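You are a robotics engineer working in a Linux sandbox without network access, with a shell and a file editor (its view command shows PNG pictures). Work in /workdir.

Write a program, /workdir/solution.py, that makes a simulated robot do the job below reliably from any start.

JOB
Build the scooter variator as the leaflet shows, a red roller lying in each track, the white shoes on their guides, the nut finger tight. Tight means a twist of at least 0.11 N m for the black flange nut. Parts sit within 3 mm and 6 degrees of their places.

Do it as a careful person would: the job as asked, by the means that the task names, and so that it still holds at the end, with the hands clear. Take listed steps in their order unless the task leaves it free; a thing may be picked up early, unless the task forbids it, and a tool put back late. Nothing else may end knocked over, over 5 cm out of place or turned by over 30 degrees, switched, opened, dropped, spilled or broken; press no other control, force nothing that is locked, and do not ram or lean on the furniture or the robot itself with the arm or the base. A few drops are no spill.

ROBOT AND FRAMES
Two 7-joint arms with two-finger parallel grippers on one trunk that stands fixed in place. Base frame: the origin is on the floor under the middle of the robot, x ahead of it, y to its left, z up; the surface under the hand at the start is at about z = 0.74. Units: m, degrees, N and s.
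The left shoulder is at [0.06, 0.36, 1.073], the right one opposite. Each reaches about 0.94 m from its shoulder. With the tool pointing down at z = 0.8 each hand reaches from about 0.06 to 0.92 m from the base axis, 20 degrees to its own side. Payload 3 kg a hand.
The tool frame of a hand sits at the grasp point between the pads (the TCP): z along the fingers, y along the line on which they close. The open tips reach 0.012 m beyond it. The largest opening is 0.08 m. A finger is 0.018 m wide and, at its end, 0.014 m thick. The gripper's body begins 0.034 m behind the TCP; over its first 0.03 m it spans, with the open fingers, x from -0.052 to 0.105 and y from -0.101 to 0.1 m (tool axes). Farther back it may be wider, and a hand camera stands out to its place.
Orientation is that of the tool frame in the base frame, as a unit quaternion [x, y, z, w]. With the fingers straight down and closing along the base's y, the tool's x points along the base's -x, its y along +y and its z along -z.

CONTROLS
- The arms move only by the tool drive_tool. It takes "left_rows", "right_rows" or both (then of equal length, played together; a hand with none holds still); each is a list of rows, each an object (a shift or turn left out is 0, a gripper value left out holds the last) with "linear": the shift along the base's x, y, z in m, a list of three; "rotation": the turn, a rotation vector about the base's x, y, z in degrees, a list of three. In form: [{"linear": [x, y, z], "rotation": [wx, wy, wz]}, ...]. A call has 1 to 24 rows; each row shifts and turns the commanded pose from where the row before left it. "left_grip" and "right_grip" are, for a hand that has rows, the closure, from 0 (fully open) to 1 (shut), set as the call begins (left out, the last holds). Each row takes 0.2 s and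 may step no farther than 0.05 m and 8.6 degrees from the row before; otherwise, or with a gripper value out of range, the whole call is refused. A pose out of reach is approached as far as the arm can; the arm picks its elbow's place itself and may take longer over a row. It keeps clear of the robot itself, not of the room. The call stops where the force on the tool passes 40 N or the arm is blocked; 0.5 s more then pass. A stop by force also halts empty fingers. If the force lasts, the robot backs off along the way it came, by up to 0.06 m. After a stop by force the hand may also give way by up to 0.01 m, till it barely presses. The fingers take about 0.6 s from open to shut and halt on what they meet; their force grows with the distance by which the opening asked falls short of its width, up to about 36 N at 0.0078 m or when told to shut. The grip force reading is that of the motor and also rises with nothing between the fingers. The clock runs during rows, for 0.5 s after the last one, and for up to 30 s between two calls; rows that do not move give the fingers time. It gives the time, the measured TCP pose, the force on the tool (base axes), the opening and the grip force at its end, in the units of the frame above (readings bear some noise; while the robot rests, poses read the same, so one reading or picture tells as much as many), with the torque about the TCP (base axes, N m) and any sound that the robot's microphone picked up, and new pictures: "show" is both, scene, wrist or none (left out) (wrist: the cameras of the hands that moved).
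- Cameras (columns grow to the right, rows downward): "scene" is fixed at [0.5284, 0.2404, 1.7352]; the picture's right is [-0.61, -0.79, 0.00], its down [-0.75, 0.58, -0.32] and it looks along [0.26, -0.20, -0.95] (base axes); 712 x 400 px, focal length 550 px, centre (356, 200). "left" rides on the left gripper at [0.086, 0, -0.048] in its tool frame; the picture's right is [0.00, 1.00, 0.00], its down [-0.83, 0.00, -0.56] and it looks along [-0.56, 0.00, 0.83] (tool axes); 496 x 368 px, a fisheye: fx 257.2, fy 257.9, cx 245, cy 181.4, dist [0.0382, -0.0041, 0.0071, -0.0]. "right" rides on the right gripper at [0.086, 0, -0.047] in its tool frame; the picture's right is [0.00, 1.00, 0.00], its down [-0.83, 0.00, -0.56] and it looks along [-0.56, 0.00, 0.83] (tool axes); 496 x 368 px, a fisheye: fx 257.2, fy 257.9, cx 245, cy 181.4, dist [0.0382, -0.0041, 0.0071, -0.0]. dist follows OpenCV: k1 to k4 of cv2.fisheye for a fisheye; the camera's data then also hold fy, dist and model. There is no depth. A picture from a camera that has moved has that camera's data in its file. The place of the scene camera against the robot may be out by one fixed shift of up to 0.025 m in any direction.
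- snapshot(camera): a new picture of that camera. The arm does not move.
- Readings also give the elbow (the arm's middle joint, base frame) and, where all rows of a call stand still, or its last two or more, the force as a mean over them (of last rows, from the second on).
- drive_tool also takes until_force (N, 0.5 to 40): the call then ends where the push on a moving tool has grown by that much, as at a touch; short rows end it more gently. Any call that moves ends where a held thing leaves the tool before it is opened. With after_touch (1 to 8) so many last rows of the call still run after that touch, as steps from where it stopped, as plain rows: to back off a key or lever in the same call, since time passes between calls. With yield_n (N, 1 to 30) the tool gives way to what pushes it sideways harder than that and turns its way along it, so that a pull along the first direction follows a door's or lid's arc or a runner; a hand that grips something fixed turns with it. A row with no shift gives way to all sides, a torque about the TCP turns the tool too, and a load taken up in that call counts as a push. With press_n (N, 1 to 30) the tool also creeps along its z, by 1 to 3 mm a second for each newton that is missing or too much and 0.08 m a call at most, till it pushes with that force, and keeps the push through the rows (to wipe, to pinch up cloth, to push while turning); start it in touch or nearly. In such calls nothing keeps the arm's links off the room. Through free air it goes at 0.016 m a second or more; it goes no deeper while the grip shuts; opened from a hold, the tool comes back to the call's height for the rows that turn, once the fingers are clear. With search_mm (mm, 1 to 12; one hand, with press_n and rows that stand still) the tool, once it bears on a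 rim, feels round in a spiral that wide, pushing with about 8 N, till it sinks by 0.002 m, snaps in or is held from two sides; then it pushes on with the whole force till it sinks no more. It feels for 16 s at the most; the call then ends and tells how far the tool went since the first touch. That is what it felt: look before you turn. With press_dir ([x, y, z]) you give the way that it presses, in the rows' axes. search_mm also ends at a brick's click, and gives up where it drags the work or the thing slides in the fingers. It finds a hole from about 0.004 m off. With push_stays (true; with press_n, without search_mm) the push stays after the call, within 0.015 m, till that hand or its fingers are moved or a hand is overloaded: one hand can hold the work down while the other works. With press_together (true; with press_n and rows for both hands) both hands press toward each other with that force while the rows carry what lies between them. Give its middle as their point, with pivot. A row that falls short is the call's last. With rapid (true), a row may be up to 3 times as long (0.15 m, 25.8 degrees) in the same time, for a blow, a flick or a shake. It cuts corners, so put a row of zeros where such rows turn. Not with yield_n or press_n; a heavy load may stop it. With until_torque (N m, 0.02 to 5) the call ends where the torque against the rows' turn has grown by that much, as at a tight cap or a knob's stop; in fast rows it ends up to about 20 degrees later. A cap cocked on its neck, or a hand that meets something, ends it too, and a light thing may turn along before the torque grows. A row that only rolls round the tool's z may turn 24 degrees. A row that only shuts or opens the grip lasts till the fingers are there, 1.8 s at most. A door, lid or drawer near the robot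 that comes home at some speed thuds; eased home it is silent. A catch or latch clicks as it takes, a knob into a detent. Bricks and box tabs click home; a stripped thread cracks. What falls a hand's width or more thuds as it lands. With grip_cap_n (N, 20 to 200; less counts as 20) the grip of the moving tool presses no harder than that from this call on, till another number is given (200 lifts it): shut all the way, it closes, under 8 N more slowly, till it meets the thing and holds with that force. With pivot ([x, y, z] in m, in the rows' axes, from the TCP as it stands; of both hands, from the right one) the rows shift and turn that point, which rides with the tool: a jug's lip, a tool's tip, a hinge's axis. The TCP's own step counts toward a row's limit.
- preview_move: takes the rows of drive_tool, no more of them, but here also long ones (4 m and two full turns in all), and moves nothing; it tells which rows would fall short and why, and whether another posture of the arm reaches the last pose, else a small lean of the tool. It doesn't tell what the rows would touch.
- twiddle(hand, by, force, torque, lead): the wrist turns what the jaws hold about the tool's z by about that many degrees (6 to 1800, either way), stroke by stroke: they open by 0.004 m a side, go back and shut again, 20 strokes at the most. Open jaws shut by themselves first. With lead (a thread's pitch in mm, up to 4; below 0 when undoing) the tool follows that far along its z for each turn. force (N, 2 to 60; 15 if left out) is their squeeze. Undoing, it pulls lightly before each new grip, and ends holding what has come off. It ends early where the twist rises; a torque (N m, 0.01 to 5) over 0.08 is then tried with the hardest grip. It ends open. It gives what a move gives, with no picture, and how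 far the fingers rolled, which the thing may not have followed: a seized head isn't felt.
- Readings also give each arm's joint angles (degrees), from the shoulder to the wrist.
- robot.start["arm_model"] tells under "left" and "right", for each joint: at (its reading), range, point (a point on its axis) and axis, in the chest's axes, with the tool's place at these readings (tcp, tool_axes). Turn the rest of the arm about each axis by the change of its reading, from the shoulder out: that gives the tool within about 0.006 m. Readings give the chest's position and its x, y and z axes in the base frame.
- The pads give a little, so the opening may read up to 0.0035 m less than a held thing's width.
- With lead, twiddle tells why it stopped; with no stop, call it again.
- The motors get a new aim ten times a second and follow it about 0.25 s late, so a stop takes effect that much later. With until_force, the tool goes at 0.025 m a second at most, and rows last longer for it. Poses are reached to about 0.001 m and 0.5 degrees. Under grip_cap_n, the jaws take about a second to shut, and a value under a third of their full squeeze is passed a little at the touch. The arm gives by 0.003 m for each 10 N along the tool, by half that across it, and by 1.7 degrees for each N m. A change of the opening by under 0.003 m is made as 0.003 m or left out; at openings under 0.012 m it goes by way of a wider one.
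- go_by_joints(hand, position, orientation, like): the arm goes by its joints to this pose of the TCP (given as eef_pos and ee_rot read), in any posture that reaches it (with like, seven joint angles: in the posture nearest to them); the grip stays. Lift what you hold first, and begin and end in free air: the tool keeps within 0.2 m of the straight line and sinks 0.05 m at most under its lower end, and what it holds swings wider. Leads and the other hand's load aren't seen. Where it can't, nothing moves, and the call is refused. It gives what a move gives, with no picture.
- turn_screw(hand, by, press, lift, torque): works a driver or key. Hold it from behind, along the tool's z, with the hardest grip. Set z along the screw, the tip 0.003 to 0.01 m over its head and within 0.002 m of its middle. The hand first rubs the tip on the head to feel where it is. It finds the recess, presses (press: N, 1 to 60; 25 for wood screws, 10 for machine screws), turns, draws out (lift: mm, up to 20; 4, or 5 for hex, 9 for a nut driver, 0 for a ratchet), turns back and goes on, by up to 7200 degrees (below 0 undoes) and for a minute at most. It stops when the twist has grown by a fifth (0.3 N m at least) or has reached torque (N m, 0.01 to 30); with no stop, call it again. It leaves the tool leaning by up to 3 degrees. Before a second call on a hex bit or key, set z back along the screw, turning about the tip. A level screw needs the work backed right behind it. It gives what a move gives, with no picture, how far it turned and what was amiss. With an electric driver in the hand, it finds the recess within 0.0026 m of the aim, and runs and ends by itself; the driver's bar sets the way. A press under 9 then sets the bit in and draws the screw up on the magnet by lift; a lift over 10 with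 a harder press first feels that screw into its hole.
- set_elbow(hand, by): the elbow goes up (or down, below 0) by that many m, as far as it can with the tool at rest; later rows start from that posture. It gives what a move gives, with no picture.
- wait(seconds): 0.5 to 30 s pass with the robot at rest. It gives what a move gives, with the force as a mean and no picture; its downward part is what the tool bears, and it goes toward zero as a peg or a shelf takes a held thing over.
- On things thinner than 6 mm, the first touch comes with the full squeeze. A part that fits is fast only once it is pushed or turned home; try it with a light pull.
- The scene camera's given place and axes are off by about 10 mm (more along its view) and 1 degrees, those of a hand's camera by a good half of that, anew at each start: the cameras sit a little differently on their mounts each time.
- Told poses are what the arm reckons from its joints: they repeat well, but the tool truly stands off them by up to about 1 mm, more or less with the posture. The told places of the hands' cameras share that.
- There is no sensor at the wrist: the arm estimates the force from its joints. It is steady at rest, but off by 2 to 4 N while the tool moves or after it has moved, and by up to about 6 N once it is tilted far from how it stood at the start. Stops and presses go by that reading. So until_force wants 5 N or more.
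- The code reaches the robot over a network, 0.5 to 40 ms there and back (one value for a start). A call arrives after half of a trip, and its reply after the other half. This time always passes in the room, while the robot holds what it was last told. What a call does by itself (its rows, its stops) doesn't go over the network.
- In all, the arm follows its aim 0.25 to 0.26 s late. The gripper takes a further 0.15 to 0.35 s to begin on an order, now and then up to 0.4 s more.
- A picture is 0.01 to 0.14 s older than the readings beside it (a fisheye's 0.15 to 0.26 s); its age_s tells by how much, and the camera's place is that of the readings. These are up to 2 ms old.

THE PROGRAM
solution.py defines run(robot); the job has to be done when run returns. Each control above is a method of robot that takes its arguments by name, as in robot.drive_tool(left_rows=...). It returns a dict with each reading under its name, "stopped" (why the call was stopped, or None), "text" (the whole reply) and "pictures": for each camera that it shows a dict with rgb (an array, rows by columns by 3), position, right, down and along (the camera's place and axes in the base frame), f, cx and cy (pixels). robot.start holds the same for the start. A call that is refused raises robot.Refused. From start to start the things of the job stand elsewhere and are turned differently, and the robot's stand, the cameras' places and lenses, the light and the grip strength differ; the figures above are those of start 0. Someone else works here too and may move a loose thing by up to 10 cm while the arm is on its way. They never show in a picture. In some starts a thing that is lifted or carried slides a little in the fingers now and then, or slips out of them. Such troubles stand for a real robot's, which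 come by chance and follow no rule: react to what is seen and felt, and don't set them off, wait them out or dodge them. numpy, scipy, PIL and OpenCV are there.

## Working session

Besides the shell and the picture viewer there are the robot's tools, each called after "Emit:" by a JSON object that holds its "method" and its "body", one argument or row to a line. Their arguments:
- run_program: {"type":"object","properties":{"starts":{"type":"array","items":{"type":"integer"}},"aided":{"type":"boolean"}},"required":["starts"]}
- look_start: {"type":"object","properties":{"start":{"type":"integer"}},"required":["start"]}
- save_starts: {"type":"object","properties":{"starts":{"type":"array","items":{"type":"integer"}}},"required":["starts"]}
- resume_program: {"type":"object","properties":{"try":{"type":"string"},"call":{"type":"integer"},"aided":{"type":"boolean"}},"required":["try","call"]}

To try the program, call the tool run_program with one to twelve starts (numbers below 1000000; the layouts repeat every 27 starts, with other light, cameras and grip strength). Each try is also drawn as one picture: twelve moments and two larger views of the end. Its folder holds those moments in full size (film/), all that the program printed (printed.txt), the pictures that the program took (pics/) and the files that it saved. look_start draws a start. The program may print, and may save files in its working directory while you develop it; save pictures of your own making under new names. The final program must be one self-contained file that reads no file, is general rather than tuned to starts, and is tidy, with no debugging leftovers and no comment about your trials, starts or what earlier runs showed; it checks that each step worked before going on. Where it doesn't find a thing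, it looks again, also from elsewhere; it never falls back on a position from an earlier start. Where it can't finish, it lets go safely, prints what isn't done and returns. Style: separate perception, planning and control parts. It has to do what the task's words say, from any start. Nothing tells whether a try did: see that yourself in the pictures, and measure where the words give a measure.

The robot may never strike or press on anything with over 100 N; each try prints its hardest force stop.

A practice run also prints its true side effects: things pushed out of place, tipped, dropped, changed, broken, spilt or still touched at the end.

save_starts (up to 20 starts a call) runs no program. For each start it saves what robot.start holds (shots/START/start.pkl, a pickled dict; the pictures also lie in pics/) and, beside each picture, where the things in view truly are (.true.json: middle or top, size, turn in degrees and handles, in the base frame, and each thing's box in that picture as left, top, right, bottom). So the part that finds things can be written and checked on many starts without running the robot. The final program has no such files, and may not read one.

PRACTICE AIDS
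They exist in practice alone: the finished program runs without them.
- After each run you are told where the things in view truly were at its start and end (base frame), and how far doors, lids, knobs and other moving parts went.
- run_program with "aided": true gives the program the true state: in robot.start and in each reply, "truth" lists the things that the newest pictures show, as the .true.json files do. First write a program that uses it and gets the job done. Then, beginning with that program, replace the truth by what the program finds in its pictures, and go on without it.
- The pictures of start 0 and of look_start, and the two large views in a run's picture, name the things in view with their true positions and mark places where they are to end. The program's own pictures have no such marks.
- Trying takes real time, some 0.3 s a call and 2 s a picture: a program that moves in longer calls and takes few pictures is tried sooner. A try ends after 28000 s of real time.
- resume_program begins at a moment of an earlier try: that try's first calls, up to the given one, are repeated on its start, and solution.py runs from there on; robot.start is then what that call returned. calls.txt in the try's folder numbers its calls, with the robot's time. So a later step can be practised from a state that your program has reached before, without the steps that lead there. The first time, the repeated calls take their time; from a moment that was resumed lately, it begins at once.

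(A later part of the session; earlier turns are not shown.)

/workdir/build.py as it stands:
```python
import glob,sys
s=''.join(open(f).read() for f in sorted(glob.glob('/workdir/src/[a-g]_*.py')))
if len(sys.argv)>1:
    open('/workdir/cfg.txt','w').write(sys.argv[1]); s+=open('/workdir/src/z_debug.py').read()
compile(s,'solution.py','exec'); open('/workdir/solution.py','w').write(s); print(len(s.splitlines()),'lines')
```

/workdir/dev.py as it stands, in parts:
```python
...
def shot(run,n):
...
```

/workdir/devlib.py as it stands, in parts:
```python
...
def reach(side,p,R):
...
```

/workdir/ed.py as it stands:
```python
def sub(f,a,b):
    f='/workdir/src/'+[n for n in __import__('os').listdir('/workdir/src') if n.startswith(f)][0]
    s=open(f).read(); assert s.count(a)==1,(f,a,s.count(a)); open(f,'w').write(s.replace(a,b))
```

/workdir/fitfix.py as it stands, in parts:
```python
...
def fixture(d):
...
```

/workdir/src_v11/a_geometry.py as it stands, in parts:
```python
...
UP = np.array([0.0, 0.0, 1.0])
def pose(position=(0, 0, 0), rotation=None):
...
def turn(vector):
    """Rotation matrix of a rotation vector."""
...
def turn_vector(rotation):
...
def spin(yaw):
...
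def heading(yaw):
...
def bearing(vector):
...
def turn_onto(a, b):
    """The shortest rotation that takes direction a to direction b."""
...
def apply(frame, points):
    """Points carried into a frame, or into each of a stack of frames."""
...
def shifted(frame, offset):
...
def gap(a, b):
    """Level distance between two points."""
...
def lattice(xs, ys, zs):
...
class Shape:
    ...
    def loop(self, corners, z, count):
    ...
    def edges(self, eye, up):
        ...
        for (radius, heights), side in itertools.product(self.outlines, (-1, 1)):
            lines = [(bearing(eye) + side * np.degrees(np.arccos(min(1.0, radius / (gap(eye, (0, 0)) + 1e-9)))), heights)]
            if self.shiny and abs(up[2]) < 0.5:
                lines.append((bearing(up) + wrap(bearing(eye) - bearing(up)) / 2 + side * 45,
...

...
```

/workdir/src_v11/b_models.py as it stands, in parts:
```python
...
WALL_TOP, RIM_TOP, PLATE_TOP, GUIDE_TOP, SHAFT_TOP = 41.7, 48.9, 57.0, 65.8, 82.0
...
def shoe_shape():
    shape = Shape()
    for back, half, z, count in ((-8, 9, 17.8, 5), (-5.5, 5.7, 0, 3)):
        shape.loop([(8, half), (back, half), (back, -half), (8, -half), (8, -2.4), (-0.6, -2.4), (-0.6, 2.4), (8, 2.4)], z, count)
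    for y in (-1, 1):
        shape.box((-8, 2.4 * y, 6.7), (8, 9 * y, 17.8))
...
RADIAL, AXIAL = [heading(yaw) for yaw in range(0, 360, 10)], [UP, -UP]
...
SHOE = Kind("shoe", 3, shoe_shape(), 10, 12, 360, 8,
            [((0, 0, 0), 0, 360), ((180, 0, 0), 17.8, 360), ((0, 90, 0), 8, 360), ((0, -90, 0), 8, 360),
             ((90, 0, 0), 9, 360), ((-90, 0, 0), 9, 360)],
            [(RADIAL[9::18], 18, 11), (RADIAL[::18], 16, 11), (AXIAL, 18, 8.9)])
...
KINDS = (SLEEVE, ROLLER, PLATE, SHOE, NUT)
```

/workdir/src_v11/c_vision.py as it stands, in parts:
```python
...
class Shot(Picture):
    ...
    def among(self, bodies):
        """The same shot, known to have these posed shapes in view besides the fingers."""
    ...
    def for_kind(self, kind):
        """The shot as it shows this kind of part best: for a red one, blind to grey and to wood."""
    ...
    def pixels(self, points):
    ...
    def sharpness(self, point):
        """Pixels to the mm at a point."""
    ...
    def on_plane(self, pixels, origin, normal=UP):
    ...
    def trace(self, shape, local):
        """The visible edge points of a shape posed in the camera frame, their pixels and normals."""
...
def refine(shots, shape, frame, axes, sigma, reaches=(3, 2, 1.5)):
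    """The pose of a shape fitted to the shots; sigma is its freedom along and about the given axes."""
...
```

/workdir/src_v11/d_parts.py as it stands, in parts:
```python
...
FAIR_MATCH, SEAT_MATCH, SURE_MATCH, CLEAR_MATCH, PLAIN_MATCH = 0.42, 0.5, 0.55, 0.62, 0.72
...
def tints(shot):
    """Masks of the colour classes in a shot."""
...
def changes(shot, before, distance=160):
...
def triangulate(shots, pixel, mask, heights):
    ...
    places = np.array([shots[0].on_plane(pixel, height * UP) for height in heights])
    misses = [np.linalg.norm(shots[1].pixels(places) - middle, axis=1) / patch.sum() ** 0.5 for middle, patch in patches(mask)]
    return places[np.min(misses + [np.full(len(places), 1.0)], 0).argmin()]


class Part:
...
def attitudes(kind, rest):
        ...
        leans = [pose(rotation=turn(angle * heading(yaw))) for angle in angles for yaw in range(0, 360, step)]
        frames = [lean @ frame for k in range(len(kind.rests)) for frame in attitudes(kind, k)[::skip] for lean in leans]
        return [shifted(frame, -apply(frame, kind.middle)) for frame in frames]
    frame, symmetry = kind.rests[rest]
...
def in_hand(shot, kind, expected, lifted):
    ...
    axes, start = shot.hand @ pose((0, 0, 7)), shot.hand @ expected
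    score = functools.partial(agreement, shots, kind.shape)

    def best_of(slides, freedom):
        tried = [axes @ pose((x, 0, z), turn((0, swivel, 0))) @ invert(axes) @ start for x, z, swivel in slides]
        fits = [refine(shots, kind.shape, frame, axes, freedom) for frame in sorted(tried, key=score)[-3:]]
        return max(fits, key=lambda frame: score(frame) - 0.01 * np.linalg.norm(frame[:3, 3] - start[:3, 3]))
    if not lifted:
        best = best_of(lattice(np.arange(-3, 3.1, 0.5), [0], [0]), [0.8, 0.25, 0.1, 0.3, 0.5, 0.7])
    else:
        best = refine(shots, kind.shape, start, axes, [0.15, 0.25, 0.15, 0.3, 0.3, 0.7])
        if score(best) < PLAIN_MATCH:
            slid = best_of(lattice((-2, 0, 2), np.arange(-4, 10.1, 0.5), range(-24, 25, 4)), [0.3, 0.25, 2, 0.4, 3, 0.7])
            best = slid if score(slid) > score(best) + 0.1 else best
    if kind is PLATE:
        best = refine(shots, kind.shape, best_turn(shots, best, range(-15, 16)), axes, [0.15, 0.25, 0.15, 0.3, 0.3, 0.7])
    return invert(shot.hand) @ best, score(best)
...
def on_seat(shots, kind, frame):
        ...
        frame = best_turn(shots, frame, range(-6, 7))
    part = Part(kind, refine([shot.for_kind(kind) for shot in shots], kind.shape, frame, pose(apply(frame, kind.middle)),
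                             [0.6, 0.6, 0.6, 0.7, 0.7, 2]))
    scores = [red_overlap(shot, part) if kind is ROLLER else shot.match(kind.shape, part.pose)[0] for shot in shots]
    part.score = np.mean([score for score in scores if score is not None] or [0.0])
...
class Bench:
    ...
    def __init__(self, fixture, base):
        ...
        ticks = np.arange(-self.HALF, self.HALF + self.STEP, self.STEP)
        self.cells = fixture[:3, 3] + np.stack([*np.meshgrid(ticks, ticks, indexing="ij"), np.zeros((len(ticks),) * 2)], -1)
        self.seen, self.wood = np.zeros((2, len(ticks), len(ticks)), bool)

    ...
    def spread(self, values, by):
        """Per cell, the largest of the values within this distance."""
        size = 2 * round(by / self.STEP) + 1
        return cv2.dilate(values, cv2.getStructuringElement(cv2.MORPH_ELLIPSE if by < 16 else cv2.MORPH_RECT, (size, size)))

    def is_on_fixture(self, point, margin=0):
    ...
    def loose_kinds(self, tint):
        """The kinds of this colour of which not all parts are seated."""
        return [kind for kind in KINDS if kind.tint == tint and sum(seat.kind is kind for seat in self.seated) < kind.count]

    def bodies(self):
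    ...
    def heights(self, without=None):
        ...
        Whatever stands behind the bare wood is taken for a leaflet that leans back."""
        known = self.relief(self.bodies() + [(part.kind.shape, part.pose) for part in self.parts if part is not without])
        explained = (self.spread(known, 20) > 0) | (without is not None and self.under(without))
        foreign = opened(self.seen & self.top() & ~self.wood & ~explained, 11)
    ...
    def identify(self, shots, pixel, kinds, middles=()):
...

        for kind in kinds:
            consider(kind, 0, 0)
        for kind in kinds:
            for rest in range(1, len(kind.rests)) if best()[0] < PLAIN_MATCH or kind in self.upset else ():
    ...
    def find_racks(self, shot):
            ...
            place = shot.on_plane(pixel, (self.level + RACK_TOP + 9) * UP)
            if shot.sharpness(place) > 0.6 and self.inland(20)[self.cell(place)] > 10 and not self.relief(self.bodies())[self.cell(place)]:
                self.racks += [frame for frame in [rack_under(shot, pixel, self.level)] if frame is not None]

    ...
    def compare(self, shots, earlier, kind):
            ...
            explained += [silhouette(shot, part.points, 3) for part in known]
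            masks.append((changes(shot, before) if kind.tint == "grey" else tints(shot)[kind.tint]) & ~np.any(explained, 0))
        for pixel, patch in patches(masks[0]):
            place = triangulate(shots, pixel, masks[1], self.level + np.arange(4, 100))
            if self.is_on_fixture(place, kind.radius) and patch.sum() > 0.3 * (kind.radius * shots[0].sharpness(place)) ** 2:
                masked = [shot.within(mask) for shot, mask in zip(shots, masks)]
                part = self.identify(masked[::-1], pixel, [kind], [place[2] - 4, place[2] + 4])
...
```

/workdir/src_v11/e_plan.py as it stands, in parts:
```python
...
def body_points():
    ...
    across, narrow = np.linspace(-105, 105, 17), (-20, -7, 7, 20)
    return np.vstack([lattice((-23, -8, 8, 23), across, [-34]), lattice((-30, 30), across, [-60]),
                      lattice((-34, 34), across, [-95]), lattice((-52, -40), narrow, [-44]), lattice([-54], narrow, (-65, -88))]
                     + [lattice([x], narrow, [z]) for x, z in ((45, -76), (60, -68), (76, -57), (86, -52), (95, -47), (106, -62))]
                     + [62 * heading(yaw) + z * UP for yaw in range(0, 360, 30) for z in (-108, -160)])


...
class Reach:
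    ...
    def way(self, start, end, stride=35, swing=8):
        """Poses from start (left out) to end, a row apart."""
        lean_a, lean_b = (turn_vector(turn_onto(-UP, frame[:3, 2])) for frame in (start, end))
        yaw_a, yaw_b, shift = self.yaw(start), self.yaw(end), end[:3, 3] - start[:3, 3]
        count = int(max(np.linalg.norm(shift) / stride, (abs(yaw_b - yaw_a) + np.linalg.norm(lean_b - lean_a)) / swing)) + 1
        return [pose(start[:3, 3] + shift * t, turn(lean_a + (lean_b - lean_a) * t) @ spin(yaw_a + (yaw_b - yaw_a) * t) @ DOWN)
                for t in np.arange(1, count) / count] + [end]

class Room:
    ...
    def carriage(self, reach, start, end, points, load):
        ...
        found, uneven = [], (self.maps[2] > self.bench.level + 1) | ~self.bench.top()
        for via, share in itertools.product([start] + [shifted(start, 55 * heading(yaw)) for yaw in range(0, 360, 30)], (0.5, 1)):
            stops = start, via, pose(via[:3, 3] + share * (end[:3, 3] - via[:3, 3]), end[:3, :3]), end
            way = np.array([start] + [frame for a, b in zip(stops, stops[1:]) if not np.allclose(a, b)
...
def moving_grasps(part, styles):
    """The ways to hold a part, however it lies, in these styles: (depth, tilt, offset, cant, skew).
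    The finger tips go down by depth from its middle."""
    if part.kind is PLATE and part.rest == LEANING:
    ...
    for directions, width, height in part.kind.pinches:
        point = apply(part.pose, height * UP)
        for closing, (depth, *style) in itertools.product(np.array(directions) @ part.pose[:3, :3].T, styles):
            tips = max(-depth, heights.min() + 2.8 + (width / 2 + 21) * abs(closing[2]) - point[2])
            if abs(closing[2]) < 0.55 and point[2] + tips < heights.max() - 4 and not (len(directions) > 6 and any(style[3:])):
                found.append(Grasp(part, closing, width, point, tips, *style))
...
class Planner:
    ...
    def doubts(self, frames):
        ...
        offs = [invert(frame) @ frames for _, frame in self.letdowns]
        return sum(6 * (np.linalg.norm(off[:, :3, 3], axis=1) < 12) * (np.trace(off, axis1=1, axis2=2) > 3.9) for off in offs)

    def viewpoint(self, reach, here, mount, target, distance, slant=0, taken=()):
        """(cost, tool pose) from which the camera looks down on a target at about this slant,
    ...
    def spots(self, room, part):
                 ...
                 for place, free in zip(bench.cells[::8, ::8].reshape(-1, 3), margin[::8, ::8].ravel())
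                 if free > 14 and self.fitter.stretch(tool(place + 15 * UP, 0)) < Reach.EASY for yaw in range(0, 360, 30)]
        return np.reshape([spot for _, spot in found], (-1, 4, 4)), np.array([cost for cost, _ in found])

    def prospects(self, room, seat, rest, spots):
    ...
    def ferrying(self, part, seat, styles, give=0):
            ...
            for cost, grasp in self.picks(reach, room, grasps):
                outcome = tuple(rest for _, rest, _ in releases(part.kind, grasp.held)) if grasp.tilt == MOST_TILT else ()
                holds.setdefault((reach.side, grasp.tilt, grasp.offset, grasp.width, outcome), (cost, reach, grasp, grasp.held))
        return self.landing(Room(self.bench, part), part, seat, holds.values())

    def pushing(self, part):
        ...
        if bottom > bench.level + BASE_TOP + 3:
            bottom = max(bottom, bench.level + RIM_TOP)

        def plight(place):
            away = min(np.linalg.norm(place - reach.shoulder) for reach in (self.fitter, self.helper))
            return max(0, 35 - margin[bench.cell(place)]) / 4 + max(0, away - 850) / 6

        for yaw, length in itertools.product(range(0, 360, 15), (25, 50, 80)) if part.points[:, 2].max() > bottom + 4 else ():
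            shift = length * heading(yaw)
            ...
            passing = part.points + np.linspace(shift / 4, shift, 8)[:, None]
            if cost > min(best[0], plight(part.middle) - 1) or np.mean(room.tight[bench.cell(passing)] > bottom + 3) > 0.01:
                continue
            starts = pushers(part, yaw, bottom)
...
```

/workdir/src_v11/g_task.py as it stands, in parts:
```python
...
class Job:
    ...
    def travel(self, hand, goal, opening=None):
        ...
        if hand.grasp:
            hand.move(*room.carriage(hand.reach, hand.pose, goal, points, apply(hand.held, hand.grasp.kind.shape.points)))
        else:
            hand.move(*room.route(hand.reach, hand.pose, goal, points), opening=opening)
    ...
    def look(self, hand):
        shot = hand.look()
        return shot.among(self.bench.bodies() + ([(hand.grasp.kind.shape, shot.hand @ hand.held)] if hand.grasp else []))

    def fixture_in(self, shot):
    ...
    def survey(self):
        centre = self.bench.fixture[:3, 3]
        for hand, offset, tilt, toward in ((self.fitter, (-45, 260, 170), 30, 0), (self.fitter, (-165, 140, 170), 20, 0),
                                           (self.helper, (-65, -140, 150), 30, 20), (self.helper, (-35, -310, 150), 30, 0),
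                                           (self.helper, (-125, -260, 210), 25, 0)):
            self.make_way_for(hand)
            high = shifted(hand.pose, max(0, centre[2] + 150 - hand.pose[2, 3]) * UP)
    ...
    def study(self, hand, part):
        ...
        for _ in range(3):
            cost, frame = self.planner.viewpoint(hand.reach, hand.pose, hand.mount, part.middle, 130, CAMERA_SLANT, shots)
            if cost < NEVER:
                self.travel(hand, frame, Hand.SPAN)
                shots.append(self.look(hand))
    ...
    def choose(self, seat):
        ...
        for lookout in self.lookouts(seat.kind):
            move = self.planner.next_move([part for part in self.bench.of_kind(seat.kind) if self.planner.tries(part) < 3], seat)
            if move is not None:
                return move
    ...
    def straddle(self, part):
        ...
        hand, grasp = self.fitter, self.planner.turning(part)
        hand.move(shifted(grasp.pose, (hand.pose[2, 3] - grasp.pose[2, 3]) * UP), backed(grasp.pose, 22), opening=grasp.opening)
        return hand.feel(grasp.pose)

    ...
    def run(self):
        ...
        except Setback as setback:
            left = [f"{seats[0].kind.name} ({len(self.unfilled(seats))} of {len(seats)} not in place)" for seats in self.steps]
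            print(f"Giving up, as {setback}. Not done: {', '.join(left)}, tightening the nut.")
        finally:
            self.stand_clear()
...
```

```bash
cd /workdir; cat > p1.py <<'E'
from ed import sub
sub('a','''            lines = [(bearing(eye) + side * np.degrees(np.arccos(min(1.0, radius / (gap(eye, (0, 0)) + 1e-9)))), heights)]
''','''            grazing = np.degrees(np.arccos(min(1.0, radius / (gap(eye, (0, 0)) + 1e-9))))
            lines = [(bearing(eye) + side * grazing, heights)]
''')
sub('b','''    for back, half, z, count in ((-8, 9, 17.8, 5), (-5.5, 5.7, 0, 3)):
        shape.loop([(8, half), (back, half), (back, -half), (8, -half), (8, -2.4), (-0.6, -2.4), (-0.6, 2.4), (8, 2.4)], z, count)
''','''    slot = [(8, -2.4), (-0.6, -2.4), (-0.6, 2.4), (8, 2.4)]
    for back, half, z, count in ((-8, 9, 17.8, 5), (-5.5, 5.7, 0, 3)):
        shape.loop([(8, half), (back, half), (back, -half), (8, -half)] + slot, z, count)
''')
sub('d','''    misses = [np.linalg.norm(shots[1].pixels(places) - middle, axis=1) / patch.sum() ** 0.5 for middle, patch in patches(mask)]
''','''    misses = [np.linalg.norm(shots[1].pixels(places) - middle, axis=1) / patch.sum() ** 0.5
              for middle, patch in patches(mask)]
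''')
sub('d','''        frames = [lean @ frame for k in range(len(kind.rests)) for frame in attitudes(kind, k)[::skip] for lean in leans]
''','''        level = [frame for k in range(len(kind.rests)) for frame in attitudes(kind, k)[::skip]]
        frames = [lean @ frame for frame in level for lean in leans]
''')
sub('d','''    score = functools.partial(agreement, shots, kind.shape)

''','''    score = functools.partial(agreement, shots, kind.shape)
    fresh, steady = [0.8, 0.25, 0.1, 0.3, 0.5, 0.7], [0.15, 0.25, 0.15, 0.3, 0.3, 0.7]
    sliding = [0.3, 0.25, 2, 0.4, 3, 0.7]

''')
sub('d','[0], [0]), [0.8, 0.25, 0.1, 0.3, 0.5, 0.7])','[0], [0]), fresh)')
sub('d','start, axes, [0.15, 0.25, 0.15, 0.3, 0.3, 0.7])','start, axes, steady)')
sub('d','range(-24, 25, 4)), [0.3, 0.25, 2, 0.4, 3, 0.7])','range(-24, 25, 4)), sliding)')
sub('d','range(-15, 16)), axes, [0.15, 0.25, 0.15, 0.3, 0.3, 0.7])','range(-15, 16)), axes, steady)')
sub('d','''    part = Part(kind, refine([shot.for_kind(kind) for shot in shots], kind.shape, frame, pose(apply(frame, kind.middle)),
                             [0.6, 0.6, 0.6, 0.7, 0.7, 2]))
''','''    axes, freedom = pose(apply(frame, kind.middle)), [0.6, 0.6, 0.6, 0.7, 0.7, 2]
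    part = Part(kind, refine([shot.for_kind(kind) for shot in shots], kind.shape, frame, axes, freedom))
''')
sub('d','''        self.cells = fixture[:3, 3] + np.stack([*np.meshgrid(ticks, ticks, indexing="ij"), np.zeros((len(ticks),) * 2)], -1)
''','''        self.cells = fixture[:3, 3] + np.stack(np.meshgrid(ticks, ticks, [0], indexing="ij"), -1)[:, :, 0]
''')
sub('d','''        size = 2 * round(by / self.STEP) + 1
        return cv2.dilate(values, cv2.getStructuringElement(cv2.MORPH_ELLIPSE if by < 16 else cv2.MORPH_RECT, (size, size)))
''','''        size, form = 2 * round(by / self.STEP) + 1, cv2.MORPH_ELLIPSE if by < 16 else cv2.MORPH_RECT
        return cv2.dilate(values, cv2.getStructuringElement(form, (size, size)))
''')
sub('d','''        return [kind for kind in KINDS if kind.tint == tint and sum(seat.kind is kind for seat in self.seated) < kind.count]
''','''        seated = [seat.kind for seat in self.seated]
        return [kind for kind in KINDS if kind.tint == tint and seated.count(kind) < kind.count]
''')
sub('d','''        known = self.relief(self.bodies() + [(part.kind.shape, part.pose) for part in self.parts if part is not without])
''','''        loose = [(part.kind.shape, part.pose) for part in self.parts if part is not without]
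        known = self.relief(self.bodies() + loose)
''')
sub('d','''        for kind in kinds:
            if best()[0] < CLEAR_MATCH and kind in self.upset and shots[-1].sharpness(shots[-1].on_plane(pixel, self.level * UP)) > 1:
''','''        is_close = shots[-1].sharpness(shots[-1].on_plane(pixel, self.level * UP)) > 1
        for kind in kinds:
            if best()[0] < CLEAR_MATCH and kind in self.upset and is_close:
''')
sub('d','''            if shot.sharpness(place) > 0.6 and self.inland(20)[self.cell(place)] > 10 and not self.relief(self.bodies())[self.cell(place)]:
''','''            cell = self.cell(place)
            if shot.sharpness(place) > 0.6 and self.inland(20)[cell] > 10 and not self.relief(self.bodies())[cell]:
''')
sub('d','''            masks.append((changes(shot, before) if kind.tint == "grey" else tints(shot)[kind.tint]) & ~np.any(explained, 0))
''','''            suspect = changes(shot, before) if kind.tint == "grey" else tints(shot)[kind.tint]
            masks.append(suspect & ~np.any(explained, 0))
''')
sub('d','''            if self.is_on_fixture(place, kind.radius) and patch.sum() > 0.3 * (kind.radius * shots[0].sharpness(place)) ** 2:
''','''            area = patch.sum() / shots[0].sharpness(place) ** 2
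            if self.is_on_fixture(place, kind.radius) and area > 0.3 * kind.radius ** 2:
''')
sub('e','''    return np.vstack([lattice((-23, -8, 8, 23), across, [-34]), lattice((-30, 30), across, [-60]),
                      lattice((-34, 34), across, [-95]), lattice((-52, -40), narrow, [-44]), lattice([-54], narrow, (-65, -88))]
                     + [lattice([x], narrow, [z]) for x, z in ((45, -76), (60, -68), (76, -57), (86, -52), (95, -47), (106, -62))]
                     + [62 * heading(yaw) + z * UP for yaw in range(0, 360, 30) for z in (-108, -160)])
''','''    palm = [lattice(xs, across, [z]) for xs, z in (((-23, -8, 8, 23), -34), ((-30, 30), -60), ((-34, 34), -95))]
    box = [lattice((-52, -40), narrow, [-44]), lattice([-54], narrow, (-65, -88))]
    mast = [lattice([x], narrow, [z]) for x, z in ((45, -76), (60, -68), (76, -57), (86, -52), (95, -47), (106, -62))]
    housing = [62 * heading(yaw) + z * UP for yaw in range(0, 360, 30) for z in (-108, -160)]
    return np.vstack(palm + box + mast + housing)
''')
sub('e','''        lean_a, lean_b = (turn_vector(turn_onto(-UP, frame[:3, 2])) for frame in (start, end))
        yaw_a, yaw_b, shift = self.yaw(start), self.yaw(end), end[:3, 3] - start[:3, 3]
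        count = int(max(np.linalg.norm(shift) / stride, (abs(yaw_b - yaw_a) + np.linalg.norm(lean_b - lean_a)) / swing)) + 1
        return [pose(start[:3, 3] + shift * t, turn(lean_a + (lean_b - lean_a) * t) @ spin(yaw_a + (yaw_b - yaw_a) * t) @ DOWN)
''','''        lean, last_lean = (turn_vector(turn_onto(-UP, frame[:3, 2])) for frame in (start, end))
        yaw, shift = self.yaw(start), end[:3, 3] - start[:3, 3]
        tip, wind = last_lean - lean, self.yaw(end) - yaw
        count = int(max(np.linalg.norm(shift) / stride, (abs(wind) + np.linalg.norm(tip)) / swing)) + 1
        return [pose(start[:3, 3] + shift * t, turn(lean + tip * t) @ spin(yaw + wind * t) @ DOWN)
''')
sub('e','''        for via, share in itertools.product([start] + [shifted(start, 55 * heading(yaw)) for yaw in range(0, 360, 30)], (0.5, 1)):
''','''        detours = [shifted(start, 55 * heading(yaw)) for yaw in range(0, 360, 30)]
        for via, share in itertools.product([start] + detours, (0.5, 1)):
''')
sub('e','''        point = apply(part.pose, height * UP)
        for closing, (depth, *style) in itertools.product(np.array(directions) @ part.pose[:3, :3].T, styles):
''','''        point = apply(part.pose, height * UP)
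        suited = styles if directions is not RADIAL else [style for style in styles if not any(style[4:])]
        for closing, (depth, *style) in itertools.product(np.array(directions) @ part.pose[:3, :3].T, suited):
''')
sub('e',''' and not (len(directions) > 6 and any(style[3:])):''',''':''')
sub('e','''    The finger tips go down by depth from its middle."""''','''    The finger tips go down by depth from its middle. Round sides need no skew."""''')
sub('e','''        return sum(6 * (np.linalg.norm(off[:, :3, 3], axis=1) < 12) * (np.trace(off, axis1=1, axis2=2) > 3.9) for off in offs)
''','''        return sum(6 * (np.linalg.norm(off[:, :3, 3], axis=1) < 12) * (np.trace(off, axis1=1, axis2=2) > 3.9)
                   for off in offs)
''')
sub('e','''< Reach.EASY for yaw in range(0, 360, 30)]
''','''< Reach.EASY
                 for yaw in range(0, 360, 30)]
''')
sub('e','''                outcome = tuple(rest for _, rest, _ in releases(part.kind, grasp.held)) if grasp.tilt == MOST_TILT else ()
                holds.setdefault((reach.side, grasp.tilt, grasp.offset, grasp.width, outcome), (cost, reach, grasp, grasp.held))
''','''                outcomes = releases(part.kind, grasp.held) if grasp.tilt == MOST_TILT else []
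                style = (reach.side, grasp.tilt, grasp.offset, grasp.width, *(rest for _, rest, _ in outcomes))
                holds.setdefault(style, (cost, reach, grasp, grasp.held))
''')
sub('e','''            bottom = max(bottom, bench.level + RIM_TOP)
''','''            bottom = max(bottom, bench.level + RIM_TOP)
        if part.points[:, 2].max() < bottom + 4:
            return None
''')
sub('e',''' if part.points[:, 2].max() > bottom + 4 else ():''',''':''')
sub('e','''            if cost > min(best[0], plight(part.middle) - 1) or np.mean(room.tight[bench.cell(passing)] > bottom + 3) > 0.01:
''','''            is_blocked = np.mean(room.tight[bench.cell(passing)] > bottom + 3) > 0.01
            if is_blocked or cost > min(best[0], plight(part.middle) - 1):
''')
sub('g','''            hand.move(*room.carriage(hand.reach, hand.pose, goal, points, apply(hand.held, hand.grasp.kind.shape.points)))
''','''            load = apply(hand.held, hand.grasp.kind.shape.points)
            hand.move(*room.carriage(hand.reach, hand.pose, goal, points, load))
''')
sub('g','''        return shot.among(self.bench.bodies() + ([(hand.grasp.kind.shape, shot.hand @ hand.held)] if hand.grasp else []))
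''','''        load = [(hand.grasp.kind.shape, shot.hand @ hand.held)] if hand.grasp else []
        return shot.among(self.bench.bodies() + load)
''')
sub('g','''        centre = self.bench.fixture[:3, 3]
        for hand, offset, tilt, toward in ((self.fitter, (-45, 260, 170), 30, 0), (self.fitter, (-165, 140, 170), 20, 0),
                                           (self.helper, (-65, -140, 150), 30, 20), (self.helper, (-35, -310, 150), 30, 0),
                                           (self.helper, (-125, -260, 210), 25, 0)):
''','''        """Looks over the bench on both sides of the fixture."""
        centre = self.bench.fixture[:3, 3]
        views = [(self.fitter, (-45, 260, 170), 30, 0), (self.fitter, (-165, 140, 170), 20, 0),
                 (self.helper, (-65, -140, 150), 30, 20), (self.helper, (-35, -310, 150), 30, 0),
                 (self.helper, (-125, -260, 210), 25, 0)]
        for hand, offset, tilt, toward in views:
''')
sub('g','''            cost, frame = self.planner.viewpoint(hand.reach, hand.pose, hand.mount, part.middle, 130, CAMERA_SLANT, shots)
''','''            cost, frame = self.planner.viewpoint(hand.reach, hand.pose, hand.mount, part.middle, 130,
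                                                 CAMERA_SLANT, shots)
''')
sub('g','''            move = self.planner.next_move([part for part in self.bench.of_kind(seat.kind) if self.planner.tries(part) < 3], seat)
''','''            hopeful = [part for part in self.bench.of_kind(seat.kind) if self.planner.tries(part) < 3]
            move = self.planner.next_move(hopeful, seat)
''')
sub('g','''        hand.move(shifted(grasp.pose, (hand.pose[2, 3] - grasp.pose[2, 3]) * UP), backed(grasp.pose, 22), opening=grasp.opening)
''','''        above = shifted(grasp.pose, (hand.pose[2, 3] - grasp.pose[2, 3]) * UP)
        hand.move(above, backed(grasp.pose, 22), opening=grasp.opening)
''')
sub('g','''            left = [f"{seats[0].kind.name} ({len(self.unfilled(seats))} of {len(seats)} not in place)" for seats in self.steps]
''','''            left = [f"{seats[0].kind.name} ({len(self.unfilled(seats))} of {len(seats)} not in place)"
                    for seats in self.steps]
''')
E
python p1.py; for f in src/[a-g]_*.py; do awk -v f=${f:4:1} 'length>120{print f":"NR": "$0}' $f; done; python t56.py 044_start63:175 044_start63:235 044_start63:295 044_start63:330
cat > t58.py <<'E'
from dev import *
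new=dict(BODY=BODY,cells=Bench(np.eye(4),np.eye(4)).cells,shoe=SHOE.shape.points,way=np.array(Reach('left',np.array([0,0,1073.])).way(tool((700,0,800),10,20,30),tool((800,100,850),-100,10,100))))
g={}; exec(''.join(open(f).read() for f in sorted(glob.glob('/workdir/src_v11/[a-g]_*.py'))),g)
old=dict(BODY=g['BODY'],cells=g['Bench'](np.eye(4),np.eye(4)).cells,shoe=g['SHOE'].shape.points,way=np.array(g['Reach']('left',np.array([0,0,1073.])).way(tool((700,0,800),10,20,30),tool((800,100,850),-100,10,100))))
print({k:(new[k].shape==old[k].shape and np.allclose(new[k],old[k])) for k in new})
E
python t58.py
```

```text
044_start63:175 roller [786.9   97.85 789.63] axis [ 0.25  0.84 -0.48] 5s Ferry left (14, -16, 0, -12, -16, np.float64(4.1), array([ 0.51,  0.81, -0.29]))
044_start63:235 roller [784.63  96.24 788.81] axis [-0.02 -0.7  -0.71] 1s Push left None
   push [-17.98   9.43  66.88] [42.5  73.61  0.  ] [ 0.26 -0.   -0.97]
044_start63:295 roller [784.7   97.23 788.7 ] axis [0.02 0.47 0.88] 6s Ferry left (18, 0, 6, -12, 0, np.float64(0.7), array([-0.89,  0.46, -0.01]))
044_start63:330 roller [781.85  97.74 790.91] axis [1.   0.05 0.  ] 1s Push left None
   push [-20.71  11.02  66.88] [42.5  73.61  0.  ] [ 0.26 -0.   -0.97]
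{'BODY': True, 'cells': True, 'shoe': True, 'way': True}
```

```bash
cd /workdir; cp -r src src_v12; python build.py "{'drops':{'sle':1,'rol':2,'ram':1,'sho':2,'nut':1},'p':0.5,'late':0.0,'seed':11}"; cat dr.py
```

```text
2467 lines
import sys,glob,re
# where drops happened and what became known
for f in sorted(glob.glob(f'runs/{sys.argv[1]}*/log.txt')):
    L=open(f).read().split('\n'); print(f[5:-8],[l for l in L if l.startswith('end')])
    for i,l in enumerate(L):
        if 'slipped out' in l:
            forced=[k for k in range(max(0,i-5),i) if 'DROP' in L[k]]
            c=[x for x in L[forced[0]:i] if x.startswith('  #')][0] if forced else L[i-1]
            k=l[17:20]; kn=[x for x in L[i:i+40] if x.startswith('known')][1:2]
            print('  ',k,L[forced[0]][12:] if forced else 'REAL',c.split()[0],c.split('|')[1].split('F')[0],'->',' '.join(w for w in ''.join(kn).split() if w[:3]==k and not re.search(r'\((75|85)\d,\d+,75[6-9]',w)))
            if len(sys.argv)>2:
                for x in L[i:]:
                    if x.startswith(('pick','put',' seen')): print('        ',x[:110])
                    if x.startswith(' evidence') and x.split()[-2]=='1': break
```

Emit:
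{"method": "run_program", "body": {
  "starts": [88,89,90,91,92,93],
  "aided": true
}}

```text
start 88: the program ran to its end; ended at 1414 s after 594 calls; force stops 1, the hardest at 40 N; side effects: none; picture: runs/049_start88/film.png
truly, at the start (base frame, m): pulley sleeve middle [0.606, 0.015, 0.761], turned -70.0 degrees; ramp plate middle [0.836, -0.17, 0.747], turned -71.0 degrees; red roller weight middle [0.757, 0.38, 0.757], turned -90.0 degrees; red roller weight middle [0.75, 0.33, 0.757], turned -90.0 degrees; red roller weight middle [0.755, 0.28, 0.757], turned -90.0 degrees; red roller weight middle [0.855, 0.38, 0.757], turned -90.0 degrees; red roller weight middle [0.855, 0.33, 0.757], turned -90.0 degrees; red roller weight middle [0.855, 0.28, 0.757], turned -90.0 degrees; white guide shoe middle [0.679, -0.2, 0.749], turned -19.0 degrees; white guide shoe middle [0.68, -0.135, 0.749], turned 13.0 degrees; white guide shoe middle [0.863, -0.302, 0.749], turned 31.0 degrees; black flange nut middle [0.8, -0.29, 0.746], turned -96.0 degrees
truly, at the end (base frame, m): ramp plate middle [0.785, 0.06, 0.801], turned 29.0 degrees; red roller weight middle [0.762, 0.047, 0.778], turned 28.0 degrees; white guide shoe middle [0.765, 0.026, 0.799], turned -120.0 degrees; white guide shoe middle [0.825, 0.06, 0.799], turned -1.0 degrees; white guide shoe middle [0.766, 0.095, 0.799], turned 120.0 degrees; black flange nut middle [0.785, 0.06, 0.815], turned 59.0 degrees; black damper rubber middle [0.685, -0.492, 0.754], turned -90.0 degrees; black damper rubber middle [0.685, -0.577, 0.754], turned -90.0 degrees; black damper rubber middle [0.81, -0.492, 0.754], turned -90.0 degrees; black damper rubber middle [0.81, -0.577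, 0.754], turned -90.0 degrees
#75 Setback: the roller slipped out of the fingers.
#94 Setback: the roller slipped out of the fingers.
#244 Setback: the ramp plate slipped out of the fingers.
#310 Setback: the shoe slipped out of the fingers.
#341 Setback: the shoe slipped out of the fingers.
#362 Setback: the fingers caught something fixed beside the shoe.
#364 Setback: the right hand was stopped on its way.
#388 Setback: a shoe had strayed onto the fixture.
#593 The variator is built and its nut is tight.

start 89: the program ran to its end; ended at 1286 s after 555 calls; force stops 1, the hardest at 40 N; side effects: none; picture: runs/049_start89/film.png
truly, at the start (base frame, m): pulley sleeve middle [0.762, -0.104, 0.761], turned -114.0 degrees; ramp plate middle [0.854, -0.09, 0.747], turned -72.0 degrees; red roller weight middle [0.755, 0.38, 0.757], turned -90.0 degrees; red roller weight middle [0.757, 0.33, 0.757], turned -90.0 degrees; red roller weight middle [0.755, 0.28, 0.757], turned -90.0 degrees; red roller weight middle [0.855, 0.38, 0.757], turned -90.0 degrees; red roller weight middle [0.855, 0.33, 0.757], turned -90.0 degrees; red roller weight middle [0.855, 0.28, 0.757], turned -90.0 degrees; white guide shoe middle [0.755, -0.145, 0.749], turned 3.0 degrees; white guide shoe middle [0.677, -0.125, 0.749], turned -27.0 degrees; white guide shoe middle [0.684, -0.183, 0.749], turned 22.0 degrees; black flange nut middle [0.873, -0.266, 0.746], turned -65.0 degrees
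truly, at the end (base frame, m): ramp plate middle [0.785, 0.06, 0.801], turned -91.0 degrees; red roller weight middle [0.762, 0.047, 0.778], turned 30.0 degrees; white guide shoe middle [0.766, 0.095, 0.799], turned 120.0 degrees; white guide shoe middle [0.825, 0.06, 0.799], turned 0.0 degrees; white guide shoe middle [0.765, 0.026, 0.799], turned -121.0 degrees; black flange nut middle [0.785, 0.06, 0.815], turned -120.0 degrees; black damper rubber middle [0.685, -0.492, 0.754], turned -90.0 degrees; black damper rubber middle [0.685, -0.577, 0.754], turned -90.0 degrees; black damper rubber middle [0.81, -0.492, 0.754], turned -90.0 degrees; black damper rubber middle [0.81, -0.577, 0.754], turned -90.0 degrees
#80 Setback: the roller slipped out of the fingers.
#99 Setback: the roller slipped out of the fingers.
#199 Setback: the roller slipped out of the fingers.
#255 Setback: the ramp plate slipped out of the fingers.
#327 Setback: the shoe slipped out of the fingers.
#417 Setback: the shoe slipped out of the fingers.
#469 Setback: the nut slipped out of the fingers.
#554 The variator is built and its nut is tight.

start 90: the program ran to its end; ended at 1650 s after 742 calls; force stops 0; side effects: none; picture: runs/049_start90/film.png
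truly, at the start (base frame, m): pulley sleeve middle [0.662, -0.08, 0.761], turned -66.0 degrees; ramp plate middle [0.838, -0.074, 0.747], turned -93.0 degrees; red roller weight middle [0.755, 0.38, 0.757], turned -90.0 degrees; red roller weight middle [0.749, 0.306, 0.757], turned -90.0 degrees; red roller weight middle [0.755, 0.28, 0.757], turned -90.0 degrees; red roller weight middle [0.853, 0.358, 0.757], turned -90.0 degrees; red roller weight middle [0.855, 0.33, 0.757], turned -90.0 degrees; red roller weight middle [0.855, 0.28, 0.757], turned -90.0 degrees; white guide shoe middle [0.891, -0.186, 0.749], turned -5.0 degrees; white guide shoe middle [0.649, -0.201, 0.749], turned 13.0 degrees; white guide shoe middle [0.77, -0.168, 0.749], turned -23.0 degrees; black flange nut middle [0.812, -0.278, 0.746], turned -117.0 degrees
truly, at the end (base frame, m): pulley sleeve middle [0.785, 0.06, 0.773], turned 30.0 degrees; ramp plate middle [0.838, -0.074, 0.747], turned -93.0 degrees; red roller weight middle [0.817, 0.077, 0.787], turned 168.0 degrees; red roller weight middle [0.749, 0.306, 0.757], turned -90.0 degrees; red roller weight middle [0.807, 0.145, 0.749], turned -131.0 degrees; red roller weight middle [0.853, 0.358, 0.757], turned -90.0 degrees; red roller weight middle [0.855, 0.33, 0.757], turned -90.0 degrees; red roller weight middle [0.855, 0.28, 0.757], turned -90.0 degrees; white guide shoe middle [0.891, -0.186, 0.749], turned -5.0 degrees; white guide shoe middle [0.649, -0.201, 0.749], turned 13.0 degrees; white guide shoe middle [0.77, -0.168, 0.749], turned -23.0 degrees; black flange nut middle [0.812, -0.278, 0.746], turned -117.0 degrees; black damper rubber middle [0.685, -0.492, 0.754], turned -90.0 degrees; black damper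 rubber middle [0.685, -0.577, 0.754], turned -90.0 degrees; black damper rubber middle [0.81, -0.492, 0.754], turned -90.0 degrees; black damper rubber middle [0.81, -0.577, 0.754], turned -90.0 degrees
#84 Setback: the roller slipped out of the fingers.
#104 Setback: the roller slipped out of the fingers.
#116 Setback: the fingers missed the roller.
#130 Setback: the fingers missed the roller.
#148 Setback: a roller had strayed onto the fixture.
#204 Setback: the roller doesn't go in.
#261 Setback: the roller doesn't go in.
#320 Setback: the roller doesn't go in.
#377 Setback: the roller doesn't go in.
#435 Setback: the roller doesn't go in.
#492 Setback: the roller doesn't go in.
#549 Setback: the roller doesn't go in.
#606 Setback: the roller doesn't go in.
#663 Setback: the roller doesn't go in.
#720 Setback: the roller doesn't go in.
#739 Setback: the roller slipped out of the fingers.
#739 Giving up, as the roller step keeps going wrong. Not done: roller (6 of 6 not in place), ramp plate (1 of 1 not in place), shoe (3 of 3 not in place), nut (1 of 1 not in place), tightening the nut.

start 91: the program ran to its end; ended at 1287 s after 566 calls; force stops 0; side effects: none; picture: runs/049_start91/film.png
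truly, at the start (base frame, m): pulley sleeve middle [0.673, 0.036, 0.761], turned -57.0 degrees; ramp plate middle [0.898, -0.089, 0.747], turned -125.0 degrees; red roller weight middle [0.755, 0.38, 0.757], turned -90.0 degrees; red roller weight middle [0.765, 0.354, 0.757], turned -88.0 degrees; red roller weight middle [0.755, 0.28, 0.757], turned -90.0 degrees; red roller weight middle [0.858, 0.38, 0.757], turned -90.0 degrees; red roller weight middle [0.855, 0.33, 0.757], turned -90.0 degrees; red roller weight middle [0.855, 0.28, 0.757], turned -90.0 degrees; white guide shoe middle [0.657, -0.073, 0.749], turned -7.0 degrees; white guide shoe middle [0.662, -0.209, 0.749], turned 31.0 degrees; white guide shoe middle [0.673, -0.15, 0.749], turned -29.0 degrees; black flange nut middle [0.716, -0.18, 0.746], turned -107.0 degrees
truly, at the end (base frame, m): ramp plate middle [0.785, 0.06, 0.801], turned -91.0 degrees; white guide shoe middle [0.825, 0.06, 0.799], turned -1.0 degrees; white guide shoe middle [0.766, 0.095, 0.799], turned 120.0 degrees; white guide shoe middle [0.765, 0.026, 0.799], turned -121.0 degrees; black flange nut middle [0.785, 0.06, 0.815], turned 61.0 degrees; black damper rubber middle [0.685, -0.492, 0.754], turned -90.0 degrees; black damper rubber middle [0.685, -0.577, 0.754], turned -90.0 degrees; black damper rubber middle [0.81, -0.492, 0.754], turned -90.0 degrees; black damper rubber middle [0.81, -0.577, 0.754], turned -90.0 degrees
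#52 Setback: the sleeve slipped out of the fingers.
#125 Setback: the roller slipped out of the fingers.
#162 Setback: the roller slipped out of the fingers.
#290 Setback: the ramp plate slipped out of the fingers.
#356 Setback: the shoe slipped out of the fingers.
#382 Setback: the shoe slipped out of the fingers.
#565 The variator is built and its nut is tight.

start 92: the program ran to its end; ended at 1230 s after 543 calls; force stops 0; side effects: none; picture: runs/049_start92/film.png
truly, at the start (base frame, m): pulley sleeve middle [0.656, -0.046, 0.761], turned -60.0 degrees; ramp plate middle [0.831, -0.108, 0.747], turned -80.0 degrees; red roller weight middle [0.755, 0.38, 0.757], turned -90.0 degrees; red roller weight middle [0.747, 0.33, 0.757], turned -91.0 degrees; red roller weight middle [0.755, 0.28, 0.757], turned -90.0 degrees; red roller weight middle [0.855, 0.38, 0.757], turned -90.0 degrees; red roller weight middle [0.855, 0.33, 0.757], turned -90.0 degrees; red roller weight middle [0.855, 0.28, 0.757], turned -90.0 degrees; white guide shoe middle [0.746, -0.162, 0.749], turned 25.0 degrees; white guide shoe middle [0.823, -0.194, 0.749], turned 22.0 degrees; white guide shoe middle [0.689, -0.29, 0.749], turned 5.0 degrees; black flange nut middle [0.898, -0.203, 0.746], turned -91.0 degrees
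truly, at the end (base frame, m): ramp plate middle [0.785, 0.06, 0.801], turned -91.0 degrees; red roller weight middle [0.762, 0.047, 0.778], turned 30.0 degrees; white guide shoe middle [0.765, 0.026, 0.799], turned -120.0 degrees; white guide shoe middle [0.825, 0.06, 0.799], turned -1.0 degrees; white guide shoe middle [0.766, 0.095, 0.799], turned 120.0 degrees; black flange nut middle [0.785, 0.06, 0.815], turned 60.0 degrees; black damper rubber middle [0.685, -0.492, 0.754], turned -90.0 degrees; black damper rubber middle [0.685, -0.577, 0.754], turned -90.0 degrees; black damper rubber middle [0.81, -0.492, 0.754], turned -90.0 degrees; black damper rubber middle [0.81, -0.577, 0.754], turned -90.0 degrees
#52 Setback: the sleeve slipped out of the fingers.
#157 Setback: the roller slipped out of the fingers.
#196 Setback: the roller slipped out of the fingers.
#274 Setback: the ramp plate slipped out of the fingers.
#325 Setback: the shoe slipped out of the fingers.
#405 Setback: the shoe slipped out of the fingers.
#542 The variator is built and its nut is tight.

start 93: the program ran to its end; ended at 1320 s after 570 calls; force stops 0; side effects: none; picture: runs/049_start93/film.png
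truly, at the start (base frame, m): pulley sleeve middle [0.703, -0.114, 0.761], turned -114.0 degrees; ramp plate middle [0.893, -0.172, 0.747], turned -75.0 degrees; red roller weight middle [0.755, 0.38, 0.757], turned -90.0 degrees; red roller weight middle [0.757, 0.33, 0.757], turned -90.0 degrees; red roller weight middle [0.755, 0.28, 0.757], turned -90.0 degrees; red roller weight middle [0.855, 0.38, 0.757], turned -90.0 degrees; red roller weight middle [0.855, 0.33, 0.757], turned -90.0 degrees; red roller weight middle [0.855, 0.28, 0.757], turned -90.0 degrees; white guide shoe middle [0.768, -0.071, 0.749], turned 7.0 degrees; white guide shoe middle [0.705, -0.174, 0.749], turned 18.0 degrees; white guide shoe middle [0.845, -0.288, 0.749], turned -13.0 degrees; black flange nut middle [0.806, -0.177, 0.746], turned -85.0 degrees
truly, at the end (base frame, m): ramp plate middle [0.785, 0.06, 0.801], turned -91.0 degrees; red roller weight middle [0.762, 0.047, 0.778], turned 30.0 degrees; white guide shoe middle [0.826, 0.06, 0.799], turned -1.0 degrees; white guide shoe middle [0.765, 0.026, 0.799], turned -120.0 degrees; white guide shoe middle [0.766, 0.095, 0.799], turned 120.0 degrees; black flange nut middle [0.785, 0.06, 0.815], turned -58.0 degrees; black damper rubber middle [0.685, -0.492, 0.754], turned -90.0 degrees; black damper rubber middle [0.685, -0.577, 0.754], turned -90.0 degrees; black damper rubber middle [0.81, -0.492, 0.754], turned -90.0 degrees; black damper rubber middle [0.81, -0.577, 0.754], turned -90.0 degrees
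#52 Setback: the sleeve slipped out of the fingers.
#75 Setback: the roller slipped out of the fingers.
#113 Setback: the roller slipped out of the fingers.
#294 Setback: the ramp plate slipped out of the fingers.
#378 Setback: the shoe slipped out of the fingers.
#405 Setback: the shoe slipped out of the fingers.
#502 Setback: the nut slipped out of the fingers.
#569 The variator is built and its nut is tight.
```

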